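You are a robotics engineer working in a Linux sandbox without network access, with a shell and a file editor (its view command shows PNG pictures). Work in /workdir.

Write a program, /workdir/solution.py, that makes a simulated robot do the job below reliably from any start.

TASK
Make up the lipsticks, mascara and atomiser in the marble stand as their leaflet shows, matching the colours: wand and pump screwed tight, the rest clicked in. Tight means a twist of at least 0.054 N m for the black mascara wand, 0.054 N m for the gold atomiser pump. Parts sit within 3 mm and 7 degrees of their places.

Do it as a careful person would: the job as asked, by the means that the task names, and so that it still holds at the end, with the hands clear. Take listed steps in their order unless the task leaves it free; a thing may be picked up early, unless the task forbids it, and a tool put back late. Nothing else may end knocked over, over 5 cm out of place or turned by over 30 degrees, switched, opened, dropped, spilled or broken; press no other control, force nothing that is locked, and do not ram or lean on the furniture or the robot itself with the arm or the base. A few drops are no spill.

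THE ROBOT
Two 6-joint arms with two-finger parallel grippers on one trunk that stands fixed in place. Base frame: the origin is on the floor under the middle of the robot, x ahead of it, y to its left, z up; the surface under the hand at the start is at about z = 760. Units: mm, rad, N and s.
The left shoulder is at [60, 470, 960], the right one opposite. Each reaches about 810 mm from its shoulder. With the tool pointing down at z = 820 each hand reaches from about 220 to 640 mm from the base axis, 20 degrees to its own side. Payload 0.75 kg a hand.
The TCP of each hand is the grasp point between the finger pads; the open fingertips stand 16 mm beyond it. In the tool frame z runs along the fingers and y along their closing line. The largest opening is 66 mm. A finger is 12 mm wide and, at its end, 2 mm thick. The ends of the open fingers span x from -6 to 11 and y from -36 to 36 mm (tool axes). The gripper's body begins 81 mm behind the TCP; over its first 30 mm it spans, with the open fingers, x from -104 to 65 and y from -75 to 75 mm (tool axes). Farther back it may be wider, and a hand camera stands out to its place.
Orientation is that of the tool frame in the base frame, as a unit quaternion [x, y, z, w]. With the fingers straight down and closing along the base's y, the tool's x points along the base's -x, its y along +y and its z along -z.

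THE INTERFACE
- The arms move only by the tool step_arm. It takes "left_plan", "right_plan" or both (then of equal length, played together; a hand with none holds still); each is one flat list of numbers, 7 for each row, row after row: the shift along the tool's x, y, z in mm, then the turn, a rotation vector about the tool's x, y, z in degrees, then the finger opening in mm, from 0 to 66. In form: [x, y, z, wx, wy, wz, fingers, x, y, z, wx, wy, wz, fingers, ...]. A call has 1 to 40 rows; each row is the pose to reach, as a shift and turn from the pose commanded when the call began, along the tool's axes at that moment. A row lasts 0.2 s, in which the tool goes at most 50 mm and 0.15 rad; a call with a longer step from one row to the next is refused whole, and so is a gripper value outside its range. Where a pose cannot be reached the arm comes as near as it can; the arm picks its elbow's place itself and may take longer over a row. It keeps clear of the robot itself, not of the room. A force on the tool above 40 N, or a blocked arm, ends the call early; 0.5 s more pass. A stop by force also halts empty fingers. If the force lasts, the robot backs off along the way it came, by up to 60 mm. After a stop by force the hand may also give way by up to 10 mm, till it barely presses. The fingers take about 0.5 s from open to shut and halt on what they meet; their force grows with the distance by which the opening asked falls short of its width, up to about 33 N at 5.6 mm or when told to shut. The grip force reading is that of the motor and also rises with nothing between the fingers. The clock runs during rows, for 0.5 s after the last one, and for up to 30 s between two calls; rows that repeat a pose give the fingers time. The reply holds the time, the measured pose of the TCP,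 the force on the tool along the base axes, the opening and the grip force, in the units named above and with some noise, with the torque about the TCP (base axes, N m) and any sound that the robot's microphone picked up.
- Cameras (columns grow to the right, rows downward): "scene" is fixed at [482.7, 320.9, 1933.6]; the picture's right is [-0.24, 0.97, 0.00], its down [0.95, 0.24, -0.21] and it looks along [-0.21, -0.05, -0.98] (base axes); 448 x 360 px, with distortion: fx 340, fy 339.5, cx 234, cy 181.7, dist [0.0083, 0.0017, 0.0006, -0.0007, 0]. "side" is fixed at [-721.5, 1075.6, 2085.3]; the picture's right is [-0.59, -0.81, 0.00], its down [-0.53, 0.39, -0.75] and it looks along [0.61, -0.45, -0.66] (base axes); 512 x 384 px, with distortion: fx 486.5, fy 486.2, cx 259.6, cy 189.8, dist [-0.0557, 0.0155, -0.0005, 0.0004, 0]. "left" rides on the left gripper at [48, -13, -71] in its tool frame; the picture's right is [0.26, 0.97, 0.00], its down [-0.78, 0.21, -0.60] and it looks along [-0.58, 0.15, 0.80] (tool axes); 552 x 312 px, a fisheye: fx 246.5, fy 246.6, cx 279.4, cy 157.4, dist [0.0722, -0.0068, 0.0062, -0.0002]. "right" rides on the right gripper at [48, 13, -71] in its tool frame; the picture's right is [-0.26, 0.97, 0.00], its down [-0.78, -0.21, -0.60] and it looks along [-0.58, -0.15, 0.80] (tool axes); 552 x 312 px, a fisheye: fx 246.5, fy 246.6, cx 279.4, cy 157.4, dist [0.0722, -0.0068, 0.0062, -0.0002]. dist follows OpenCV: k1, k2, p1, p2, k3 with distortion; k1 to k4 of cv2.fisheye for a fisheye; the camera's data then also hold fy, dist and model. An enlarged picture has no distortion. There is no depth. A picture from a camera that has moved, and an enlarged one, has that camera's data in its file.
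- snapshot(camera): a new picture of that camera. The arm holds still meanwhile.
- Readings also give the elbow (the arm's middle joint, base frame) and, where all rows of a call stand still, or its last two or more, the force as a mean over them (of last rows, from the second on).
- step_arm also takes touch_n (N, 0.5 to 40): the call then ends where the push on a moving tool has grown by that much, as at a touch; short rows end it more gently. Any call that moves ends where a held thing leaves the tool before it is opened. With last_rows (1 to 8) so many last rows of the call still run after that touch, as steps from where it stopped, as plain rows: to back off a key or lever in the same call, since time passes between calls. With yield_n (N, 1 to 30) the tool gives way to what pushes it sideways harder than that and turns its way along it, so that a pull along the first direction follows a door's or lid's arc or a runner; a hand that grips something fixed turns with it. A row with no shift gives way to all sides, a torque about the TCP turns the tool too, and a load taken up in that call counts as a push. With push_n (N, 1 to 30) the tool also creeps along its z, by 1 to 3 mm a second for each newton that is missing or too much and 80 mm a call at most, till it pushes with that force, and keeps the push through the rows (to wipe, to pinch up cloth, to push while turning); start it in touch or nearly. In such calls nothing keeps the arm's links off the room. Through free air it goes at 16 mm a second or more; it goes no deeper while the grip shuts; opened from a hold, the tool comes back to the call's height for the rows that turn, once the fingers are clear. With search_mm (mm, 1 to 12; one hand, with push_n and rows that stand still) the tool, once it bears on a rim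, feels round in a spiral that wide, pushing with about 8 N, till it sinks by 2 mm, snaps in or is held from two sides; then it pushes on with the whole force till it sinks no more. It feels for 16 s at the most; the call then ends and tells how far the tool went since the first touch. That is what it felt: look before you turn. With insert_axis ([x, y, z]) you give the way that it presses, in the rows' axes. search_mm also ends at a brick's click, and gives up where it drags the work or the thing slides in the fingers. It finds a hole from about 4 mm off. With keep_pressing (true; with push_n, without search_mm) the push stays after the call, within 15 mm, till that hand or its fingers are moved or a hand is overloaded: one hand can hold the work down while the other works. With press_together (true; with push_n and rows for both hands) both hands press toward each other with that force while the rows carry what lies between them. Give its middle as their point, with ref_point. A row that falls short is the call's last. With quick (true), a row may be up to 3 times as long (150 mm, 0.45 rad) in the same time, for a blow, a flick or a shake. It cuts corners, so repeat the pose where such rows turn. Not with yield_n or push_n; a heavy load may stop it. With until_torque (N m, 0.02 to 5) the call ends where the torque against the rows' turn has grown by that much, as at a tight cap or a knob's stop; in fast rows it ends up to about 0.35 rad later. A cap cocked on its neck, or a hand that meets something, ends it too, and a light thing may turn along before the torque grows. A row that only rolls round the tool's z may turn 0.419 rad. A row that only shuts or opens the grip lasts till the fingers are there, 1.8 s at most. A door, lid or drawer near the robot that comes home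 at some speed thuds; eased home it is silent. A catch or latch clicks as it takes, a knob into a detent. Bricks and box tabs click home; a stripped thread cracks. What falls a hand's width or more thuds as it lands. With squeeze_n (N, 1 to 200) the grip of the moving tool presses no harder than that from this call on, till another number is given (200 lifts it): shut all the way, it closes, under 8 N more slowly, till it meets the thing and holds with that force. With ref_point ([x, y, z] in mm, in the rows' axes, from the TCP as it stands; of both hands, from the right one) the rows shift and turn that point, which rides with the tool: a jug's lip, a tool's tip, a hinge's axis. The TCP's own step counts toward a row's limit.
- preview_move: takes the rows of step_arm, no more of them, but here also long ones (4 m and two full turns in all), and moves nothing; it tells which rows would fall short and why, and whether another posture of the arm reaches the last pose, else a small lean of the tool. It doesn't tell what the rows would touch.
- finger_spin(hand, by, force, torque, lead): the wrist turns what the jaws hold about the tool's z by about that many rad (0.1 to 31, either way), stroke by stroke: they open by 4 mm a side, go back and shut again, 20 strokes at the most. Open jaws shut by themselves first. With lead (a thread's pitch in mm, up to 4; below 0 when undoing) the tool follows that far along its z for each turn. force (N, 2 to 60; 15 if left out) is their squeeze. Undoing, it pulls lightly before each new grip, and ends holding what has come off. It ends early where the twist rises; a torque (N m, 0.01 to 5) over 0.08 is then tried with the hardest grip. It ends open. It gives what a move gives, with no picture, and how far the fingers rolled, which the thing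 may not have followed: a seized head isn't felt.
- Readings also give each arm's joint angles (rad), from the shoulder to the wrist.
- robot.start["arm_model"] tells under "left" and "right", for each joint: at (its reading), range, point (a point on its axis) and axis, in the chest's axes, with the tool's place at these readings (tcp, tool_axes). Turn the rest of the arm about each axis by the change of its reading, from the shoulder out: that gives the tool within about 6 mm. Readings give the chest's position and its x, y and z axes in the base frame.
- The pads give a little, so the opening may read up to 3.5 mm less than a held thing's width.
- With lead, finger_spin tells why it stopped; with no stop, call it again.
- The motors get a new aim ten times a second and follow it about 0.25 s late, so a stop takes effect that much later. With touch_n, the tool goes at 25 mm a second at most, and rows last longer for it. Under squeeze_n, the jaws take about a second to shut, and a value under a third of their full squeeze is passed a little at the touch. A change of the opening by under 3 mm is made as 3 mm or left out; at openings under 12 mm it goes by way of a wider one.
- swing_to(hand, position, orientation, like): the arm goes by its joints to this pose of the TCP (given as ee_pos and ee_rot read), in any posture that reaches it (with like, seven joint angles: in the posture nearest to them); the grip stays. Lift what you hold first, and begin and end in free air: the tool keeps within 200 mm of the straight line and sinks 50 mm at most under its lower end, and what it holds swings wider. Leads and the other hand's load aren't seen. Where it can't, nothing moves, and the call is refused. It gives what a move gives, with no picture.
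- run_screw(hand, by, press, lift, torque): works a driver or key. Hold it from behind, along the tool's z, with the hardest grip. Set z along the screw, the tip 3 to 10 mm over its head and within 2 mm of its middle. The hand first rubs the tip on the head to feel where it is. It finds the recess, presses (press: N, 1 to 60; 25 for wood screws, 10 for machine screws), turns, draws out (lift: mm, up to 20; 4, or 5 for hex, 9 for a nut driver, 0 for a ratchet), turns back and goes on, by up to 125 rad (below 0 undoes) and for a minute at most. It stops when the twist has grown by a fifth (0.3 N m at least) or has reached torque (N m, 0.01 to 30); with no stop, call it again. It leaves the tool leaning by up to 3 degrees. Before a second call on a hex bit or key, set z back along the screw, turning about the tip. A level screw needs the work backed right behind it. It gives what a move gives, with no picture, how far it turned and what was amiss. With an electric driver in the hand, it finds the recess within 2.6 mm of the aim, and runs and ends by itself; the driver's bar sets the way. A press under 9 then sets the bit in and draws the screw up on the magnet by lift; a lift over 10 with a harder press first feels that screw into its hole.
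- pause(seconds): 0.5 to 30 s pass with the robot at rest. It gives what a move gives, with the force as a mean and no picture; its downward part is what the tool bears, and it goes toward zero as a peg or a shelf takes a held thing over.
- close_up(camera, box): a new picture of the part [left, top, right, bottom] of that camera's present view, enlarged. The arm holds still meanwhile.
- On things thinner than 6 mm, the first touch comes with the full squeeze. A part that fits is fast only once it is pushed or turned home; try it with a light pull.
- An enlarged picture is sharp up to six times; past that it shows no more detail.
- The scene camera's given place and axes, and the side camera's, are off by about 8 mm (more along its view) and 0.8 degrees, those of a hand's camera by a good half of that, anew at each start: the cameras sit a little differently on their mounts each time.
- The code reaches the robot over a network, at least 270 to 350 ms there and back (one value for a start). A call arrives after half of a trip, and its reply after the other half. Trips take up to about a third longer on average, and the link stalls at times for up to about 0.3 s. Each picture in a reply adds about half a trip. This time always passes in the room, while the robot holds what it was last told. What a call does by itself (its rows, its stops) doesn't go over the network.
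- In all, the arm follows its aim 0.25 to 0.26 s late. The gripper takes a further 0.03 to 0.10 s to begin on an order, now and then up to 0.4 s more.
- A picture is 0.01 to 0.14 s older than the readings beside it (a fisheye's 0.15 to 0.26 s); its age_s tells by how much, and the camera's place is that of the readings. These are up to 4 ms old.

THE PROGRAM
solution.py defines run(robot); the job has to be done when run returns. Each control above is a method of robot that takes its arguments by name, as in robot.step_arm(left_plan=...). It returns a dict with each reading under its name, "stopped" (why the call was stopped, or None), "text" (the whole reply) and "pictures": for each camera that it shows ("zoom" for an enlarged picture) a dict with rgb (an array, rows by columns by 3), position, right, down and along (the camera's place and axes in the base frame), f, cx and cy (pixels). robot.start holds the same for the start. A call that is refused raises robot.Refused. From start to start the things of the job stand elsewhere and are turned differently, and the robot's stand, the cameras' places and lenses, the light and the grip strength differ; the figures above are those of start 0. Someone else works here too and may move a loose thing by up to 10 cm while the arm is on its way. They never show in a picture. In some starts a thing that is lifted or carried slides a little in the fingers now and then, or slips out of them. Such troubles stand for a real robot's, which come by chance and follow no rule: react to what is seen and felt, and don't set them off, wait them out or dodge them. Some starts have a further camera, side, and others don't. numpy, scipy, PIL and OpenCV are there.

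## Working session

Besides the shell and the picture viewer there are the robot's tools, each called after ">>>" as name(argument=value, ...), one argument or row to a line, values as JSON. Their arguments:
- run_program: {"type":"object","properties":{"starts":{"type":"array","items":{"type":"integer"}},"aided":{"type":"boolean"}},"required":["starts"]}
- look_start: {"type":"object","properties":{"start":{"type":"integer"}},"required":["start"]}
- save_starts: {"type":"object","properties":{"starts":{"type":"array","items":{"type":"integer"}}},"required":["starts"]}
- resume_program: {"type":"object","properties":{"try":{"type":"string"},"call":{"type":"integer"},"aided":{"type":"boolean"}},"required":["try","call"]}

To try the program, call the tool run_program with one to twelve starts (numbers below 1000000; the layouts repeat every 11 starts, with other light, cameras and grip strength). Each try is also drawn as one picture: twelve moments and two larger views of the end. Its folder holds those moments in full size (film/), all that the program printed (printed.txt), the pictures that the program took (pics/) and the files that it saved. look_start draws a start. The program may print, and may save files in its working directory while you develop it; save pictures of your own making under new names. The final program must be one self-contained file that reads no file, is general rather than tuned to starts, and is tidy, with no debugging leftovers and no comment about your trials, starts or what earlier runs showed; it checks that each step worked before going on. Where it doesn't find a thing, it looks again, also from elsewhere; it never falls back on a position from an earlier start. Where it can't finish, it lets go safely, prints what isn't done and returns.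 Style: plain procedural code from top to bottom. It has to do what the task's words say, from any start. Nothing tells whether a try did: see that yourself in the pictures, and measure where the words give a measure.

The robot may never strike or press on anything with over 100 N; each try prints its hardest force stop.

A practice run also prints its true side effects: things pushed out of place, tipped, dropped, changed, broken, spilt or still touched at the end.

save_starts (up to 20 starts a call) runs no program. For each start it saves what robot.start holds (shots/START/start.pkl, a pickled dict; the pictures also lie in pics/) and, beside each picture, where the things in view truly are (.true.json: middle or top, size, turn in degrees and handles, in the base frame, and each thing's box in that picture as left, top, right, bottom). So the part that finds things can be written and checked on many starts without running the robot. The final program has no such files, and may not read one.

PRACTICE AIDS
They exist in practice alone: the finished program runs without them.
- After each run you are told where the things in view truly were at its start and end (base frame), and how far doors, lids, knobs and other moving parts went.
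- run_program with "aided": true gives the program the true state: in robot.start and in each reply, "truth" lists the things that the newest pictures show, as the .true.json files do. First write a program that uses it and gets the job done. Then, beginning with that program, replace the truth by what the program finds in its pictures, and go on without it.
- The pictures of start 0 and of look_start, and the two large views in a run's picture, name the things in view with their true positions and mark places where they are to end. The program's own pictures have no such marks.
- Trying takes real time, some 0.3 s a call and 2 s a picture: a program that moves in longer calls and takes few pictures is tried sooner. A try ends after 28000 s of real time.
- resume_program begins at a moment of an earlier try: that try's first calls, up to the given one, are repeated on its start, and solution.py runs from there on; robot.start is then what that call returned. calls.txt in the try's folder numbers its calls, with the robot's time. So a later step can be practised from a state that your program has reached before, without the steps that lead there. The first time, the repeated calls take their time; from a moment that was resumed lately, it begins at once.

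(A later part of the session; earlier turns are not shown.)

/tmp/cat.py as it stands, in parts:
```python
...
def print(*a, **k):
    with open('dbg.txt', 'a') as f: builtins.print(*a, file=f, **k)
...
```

```bash
cd /workdir/runs; for s in 2112 2119 2116 2121 2131; do echo "== $s"; cat 042_start$s/printed.txt; grep -n "pause" 042_start$s/calls.txt | cut -c1-200; done; echo; n=$(grep -n "pause" 042_start2119/calls.txt | head -1 | cut -d: -f1); sed -n "$((n-14)),$((n+45))p" 042_start2119/calls.txt | cut -c1-170
```

```text
== 2112
Trouble: the left hand has come down on something
All parts are in their places.
515:515 826.3 s pause
== 2119
Trouble: stopped in row 4 (left hand): the held thing left the tool; the commanded pose is now the measured one
All parts are in their places.
242:242 392.3 s pause
== 2116
Trouble: the purple case is not where it was
All parts are in their places.
112:112 180.0 s pause
== 2121
Trouble: the purple case is not where it was
All parts are in their places.
107:107 178.7 s pause
== 2131
Trouble: the red cover is not where it was
All parts are in their places.
377:377 616.0 s pause

228 367.1 s snapshot
229 371.6 s step_arm
230 375.1 s step_arm
231 375.4 s snapshot
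232 377.3 s step_arm
233 377.7 s snapshot
234 379.6 s step_arm
235 379.9 s snapshot
236 380.7 s close_up
237 383.2 s step_arm
238 385.4 s step_arm
239 386.7 s step_arm
240 388.3 s step_arm
241 390.5 s step_arm
242 392.3 s pause
243 393.6 s step_arm
244 395.1 s step_arm
245 396.3 s step_arm
246 397.6 s step_arm
247 400.8 s step_arm
248 403.3 s step_arm
249 403.6 s snapshot
250 406.3 s step_arm
251 409.2 s step_arm
252 409.5 s snapshot
253 412.5 s step_arm
254 412.9 s snapshot
255 415.1 s close_up
256 422.2 s step_arm
257 425.9 s step_arm
258 426.2 s snapshot
259 426.9 s close_up
260 433.9 s step_arm
261 439.6 s step_arm
262 440.0 s snapshot
263 440.7 s close_up
264 453.4 s step_arm
265 457.2 s step_arm
266 457.5 s snapshot
267 460.3 s step_arm
268 460.7 s snapshot
269 462.7 s step_arm
270 463.0 s snapshot
271 465.4 s step_arm
272 466.7 s step_arm
273 468.5 s step_arm
274 470.6 s step_arm
275 470.9 s close_up
276 476.3 s step_arm
277 479.7 s step_arm
278 485.0 s step_arm
279 489.6 s step_arm
280 490.0 s close_up
281 490.6 s snapshot
282 492.5 s step_arm
283 494.4 s step_arm
284 495.6 s step_arm
285 497.7 s step_arm
286 498.0 s snapshot
287 503.6 s step_arm
```

View /workdir/runs/042_start2119/film.png

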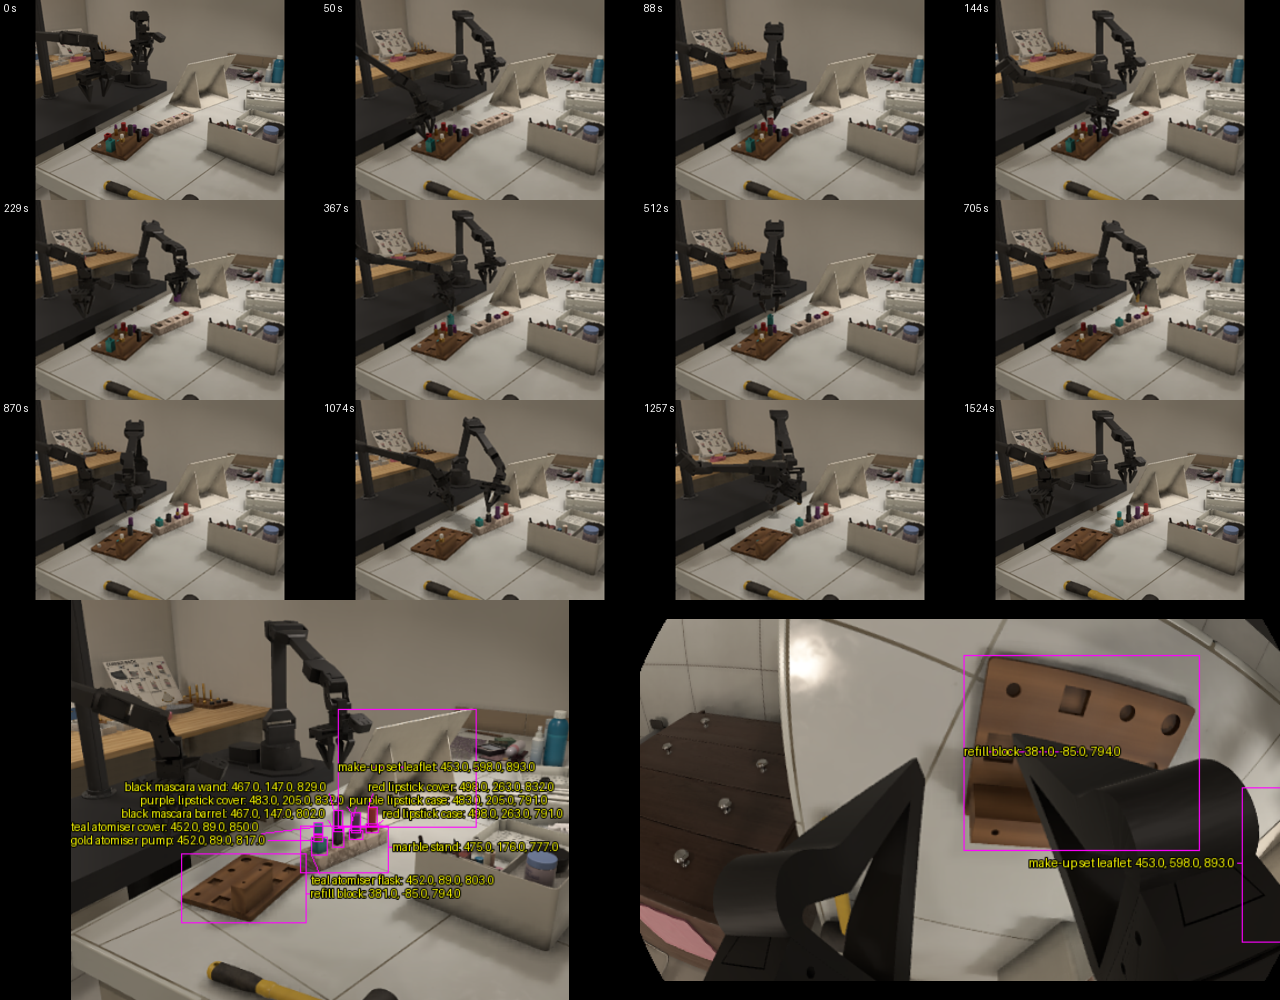

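```bash
cd /workdir/runs; ls 042_start2119/pics | sed -n 1,12p; ls 042_start2119/pics | wc -l; cat ../dev/tl.py; sed -n 498,520p 042_start2112/calls.txt | tr '\n' ';'
```

```text
000_left.json
000_left.png
000_right.json
000_right.png
000_scene.json
000_scene.png
000_side.json
000_side.png
005_left.json
005_left.png
007_left.json
007_left.png
500
import sys, cv2, numpy as np
# tl.py cols width files...
c,W=int(sys.argv[1]),int(sys.argv[2]); ims=[]
for f in sys.argv[3:]:
    i=cv2.imread(f); i=cv2.resize(i,(W,int(i.shape[0]*W/i.shape[1])),interpolation=cv2.INTER_AREA); cv2.putText(i,f[-22:],(4,14),0,.45,(0,255,255),1); ims.append(i)
ims+=[ims[0][:1]*0]*(-len(ims)%c); rows=[]
for r in range(0,len(ims),c):
    H=max(i.shape[0] for i in ims[r:r+c]); rows.append(np.hstack([np.pad(i,((0,H-i.shape[0]),(0,0),(0,0))) for i in ims[r:r+c]]))
cv2.imwrite('/tmp/m.png',np.vstack(rows))
498 793.5 s close_up;499 795.7 s step_arm;500 797.1 s step_arm;501 798.9 s step_arm;502 800.3 s step_arm;503 802.1 s step_arm;504 803.7 s step_arm;505 805.2 s step_arm;506 805.5 s close_up;507 814.1 s step_arm;508 818.1 s step_arm;509 818.4 s snapshot;510 819.9 s step_arm;511 820.2 s snapshot;512 822.0 s step_arm;513 822.3 s snapshot;514 824.5 s step_arm;515 826.3 s pause;516 827.5 s step_arm;517 828.9 s step_arm;518 830.1 s step_arm;519 831.3 s step_arm;520 836.2 s step_arm;
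```

```bash
cd /workdir/runs; pick(){ for f in $1/pics/*.png; do n=$(basename $f | cut -d_ -f1 | sed 's/^0*//'); n=${n:-0}; if [ $n -ge $2 ] && [ $n -le $3 ]; then echo $f; fi; done; }; pick 042_start2119 228 290 | xargs -n1 basename | tr '\n' ' '; echo; pick 042_start2112 496 560 | xargs -n1 basename | tr '\n' ' '; python ../dev/tl.py 4 400 $(pick 042_start2119 231 275) && cp /tmp/m.png /tmp/m2119.png;  python ../dev/tl.py 4 400 $(pick 042_start2112 498 545) && cp /tmp/m.png /tmp/m2112.png
```

```text
228_left.png 230_left.png 232_zoom.png 243_zoom.png 246_right.png 248_right.png 250_right.png 256_zoom.png 259_zoom.png 260_right.png 266_right.png 269_left.png 271_left.png 273_left.png 274_zoom.png 288_right.png 
504_zoom.png 508_right.png 510_right.png 512_right.png 521_zoom.png 524_zoom.png 525_right.png 530_right.png 534_left.png 536_left.png 538_left.png 543_zoom.png 545_zoom.png 546_left.png 548_left.png 550_zoom.png 558_zoom.png 
```

```bash
cd /workdir/runs; ls 042_start2119/pics/*.png | xargs -n1 basename | sed -n 55,100p | tr '\n' ' '; echo; grep -c "snapshot\|close_up" 042_start2119/calls.txt; head -30 042_start2119/calls.txt | tr '\n' ';'; echo; ls 042_start2119/pics/*.png | xargs -n1 basename | head -24 | tr '\n' ' '; echo; ls 042_start2119/pics/*.png | xargs -n1 basename | tail -3
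```

```text
187_zoom.png 191_right.png 193_right.png 195_right.png 200_zoom.png 203_zoom.png 204_right.png 209_right.png 213_left.png 215_left.png 217_left.png 218_zoom.png 224_zoom.png 227_zoom.png 228_left.png 230_left.png 232_zoom.png 243_zoom.png 246_right.png 248_right.png 250_right.png 256_zoom.png 259_zoom.png 260_right.png 266_right.png 269_left.png 271_left.png 273_left.png 274_zoom.png 288_right.png 292_left.png 294_left.png 295_zoom.png 298_left.png 299_zoom.png 303_left.png 304_zoom.png 308_left.png 310_left.png 312_left.png 317_zoom.png 323_zoom.png 324_left.png 329_left.png 332_left.png 334_left.png 
246
1 1.7 s step_arm;2 4.0 s step_arm;3 5.4 s step_arm;4 5.8 s snapshot;5 7.4 s step_arm;6 7.7 s snapshot;7 9.1 s step_arm;8 9.5 s snapshot;9 11.2 s step_arm;10 11.6 s snapshot;11 13.0 s step_arm;12 13.4 s snapshot;13 15.6 s step_arm;14 16.0 s snapshot;15 16.6 s snapshot;16 18.9 s snapshot;17 22.7 s step_arm;18 25.3 s step_arm;19 25.7 s snapshot;20 29.7 s step_arm;21 32.6 s step_arm;22 33.0 s snapshot;23 36.6 s step_arm;24 40.3 s step_arm;25 40.7 s snapshot;26 42.5 s step_arm;27 42.9 s snapshot;28 44.9 s step_arm;29 45.3 s snapshot;30 47.5 s step_arm;
000_left.png 000_right.png 000_scene.png 000_side.png 005_left.png 007_left.png 009_left.png 012_right.png 014_right.png 016_right.png 017_right.png 019_left.png 023_right.png 027_left.png 031_right.png 034_right.png 036_right.png 043_zoom.png 048_zoom.png 049_right.png 055_right.png 059_left.png 062_left.png 064_left.png 
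953_left.png
955_zoom.png
966_zoom.pngxargs: basename: terminated by signal 13
```

```bash
cd /workdir/runs; cat > /tmp/pk.py <<'E'
import sys,glob
run,a,b=sys.argv[1],int(sys.argv[2]),int(sys.argv[3])
calls=[int(l.split()[0]) for l in open(run+'/calls.txt') if 'snapshot' in l or 'close_up' in l]
files=sorted((f for f in glob.glob(run+'/pics/*.png') if '/000_' not in f),key=lambda f:int(f.split('/')[-1].split('_')[0]))
print(' '.join(f for c,f in zip(calls,files) if a<=c<=b))
E
python ../dev/tl.py 4 400 $(python /tmp/pk.py 042_start2119 231 281) && cp /tmp/m.png /tmp/m2119.png;  python ../dev/tl.py 4 400 $(python /tmp/pk.py 042_start2112 498 545) && cp /tmp/m.png /tmp/m2112.png
```

```text
(no output)
```

View /tmp/m2119.png

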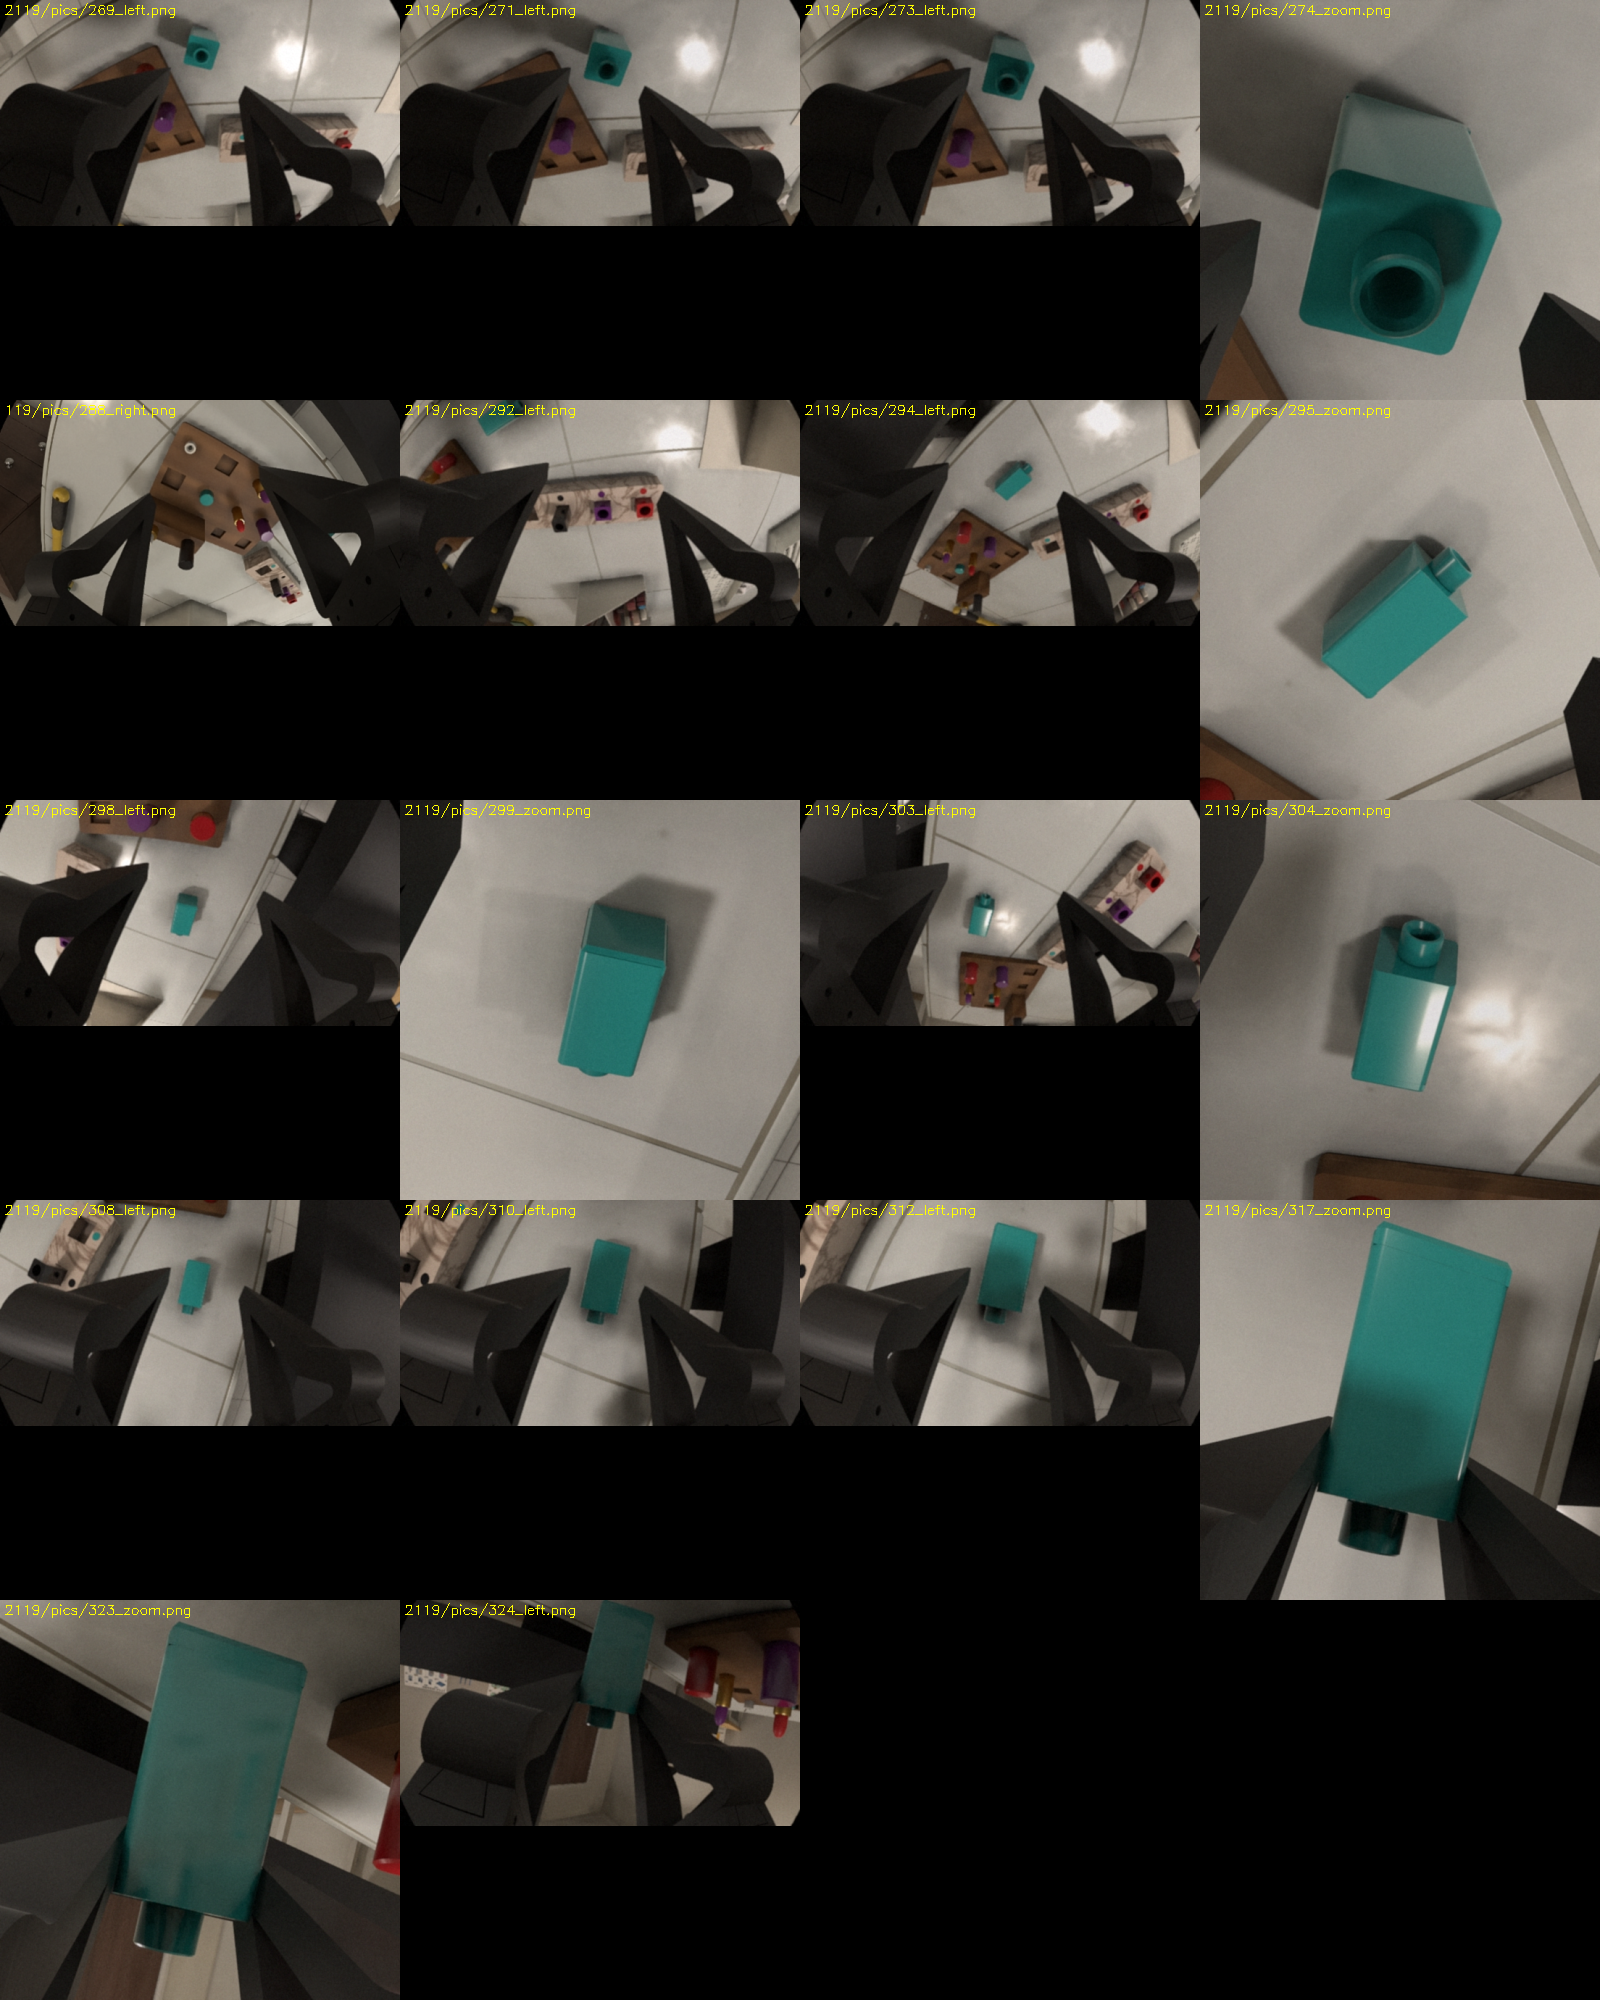

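View /tmp/m2112.png

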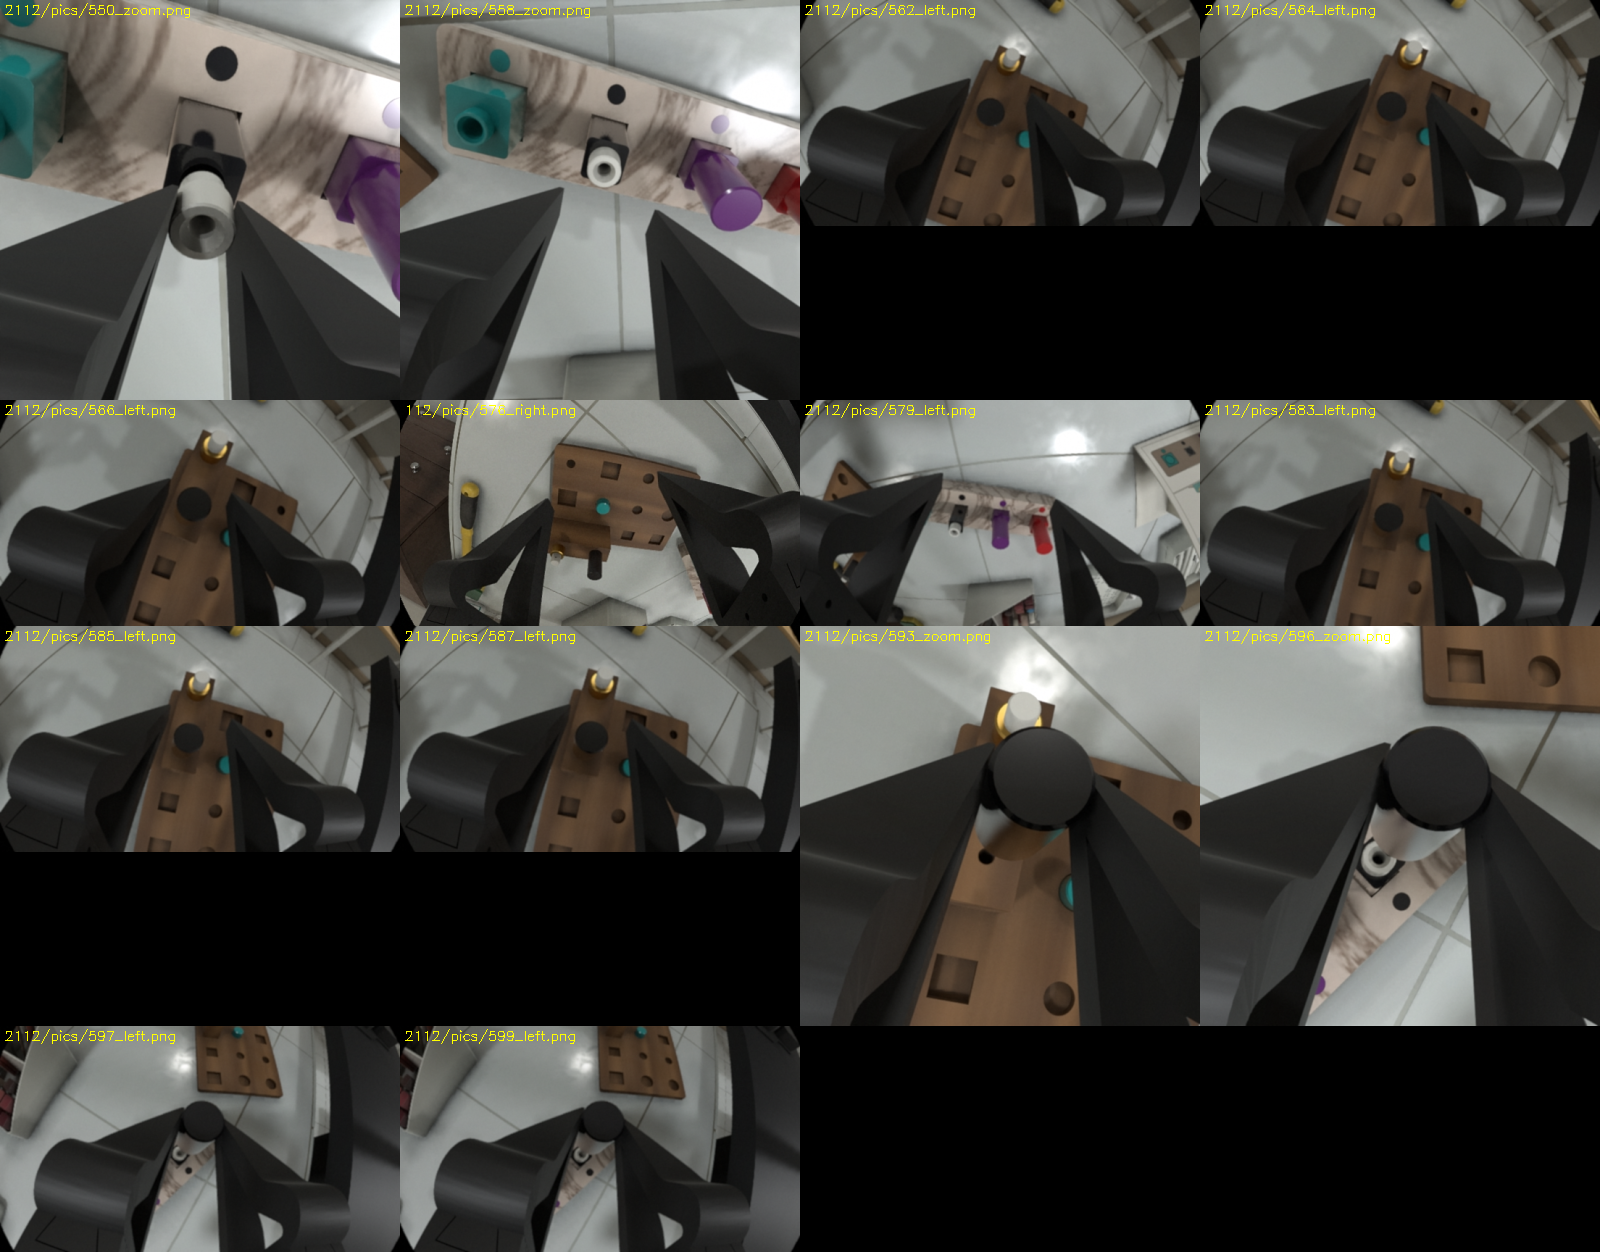

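```bash
cd /workdir/runs; f(){ python /tmp/pk.py $1 $2 $3 | tr ' ' '\n' | grep -v zoom | tail -2 ; python /tmp/pk.py $1 $3 $4 | tr ' ' '\n' | grep zoom | head -2; }; python ../dev/tl.py 4 380 $(f 042_start2116 95 112 140) $(f 042_start2121 90 107 135) $(f 042_start2131 360 377 405); cd /workdir; cmp solution.py old/final_040.py && cmp solution.py runs/042_start2131/solution.py && echo SAME
```

```text
SAME
```

View /tmp/m.png

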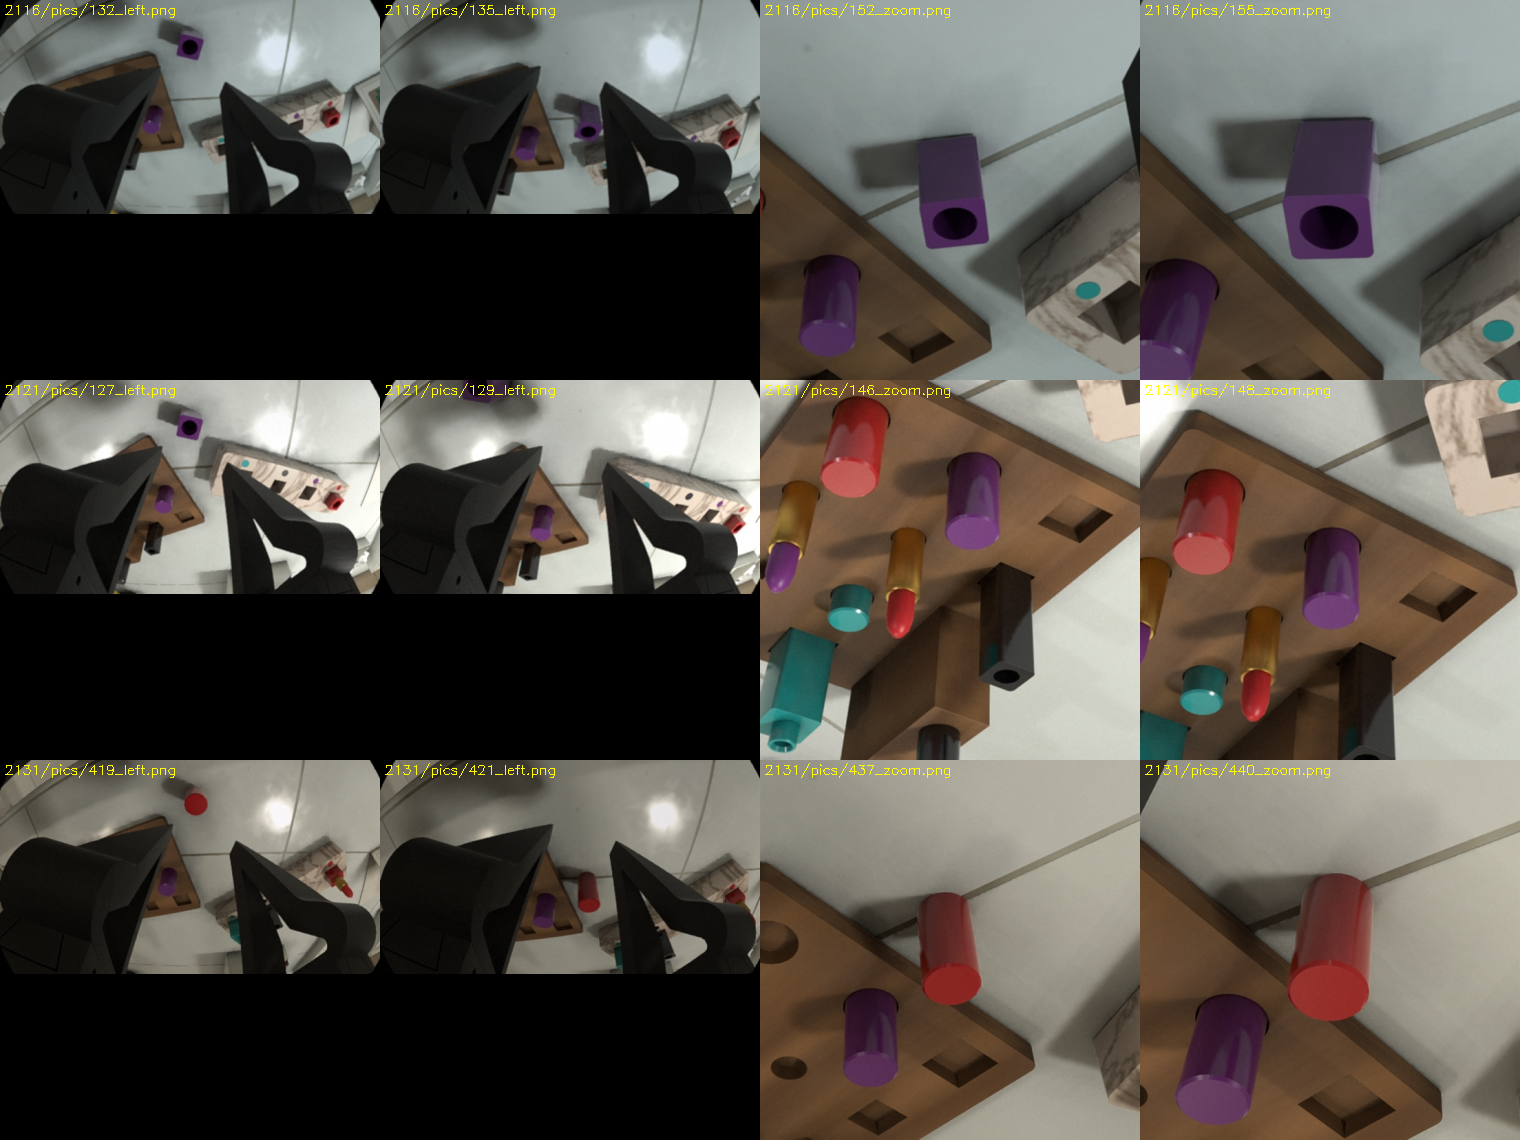

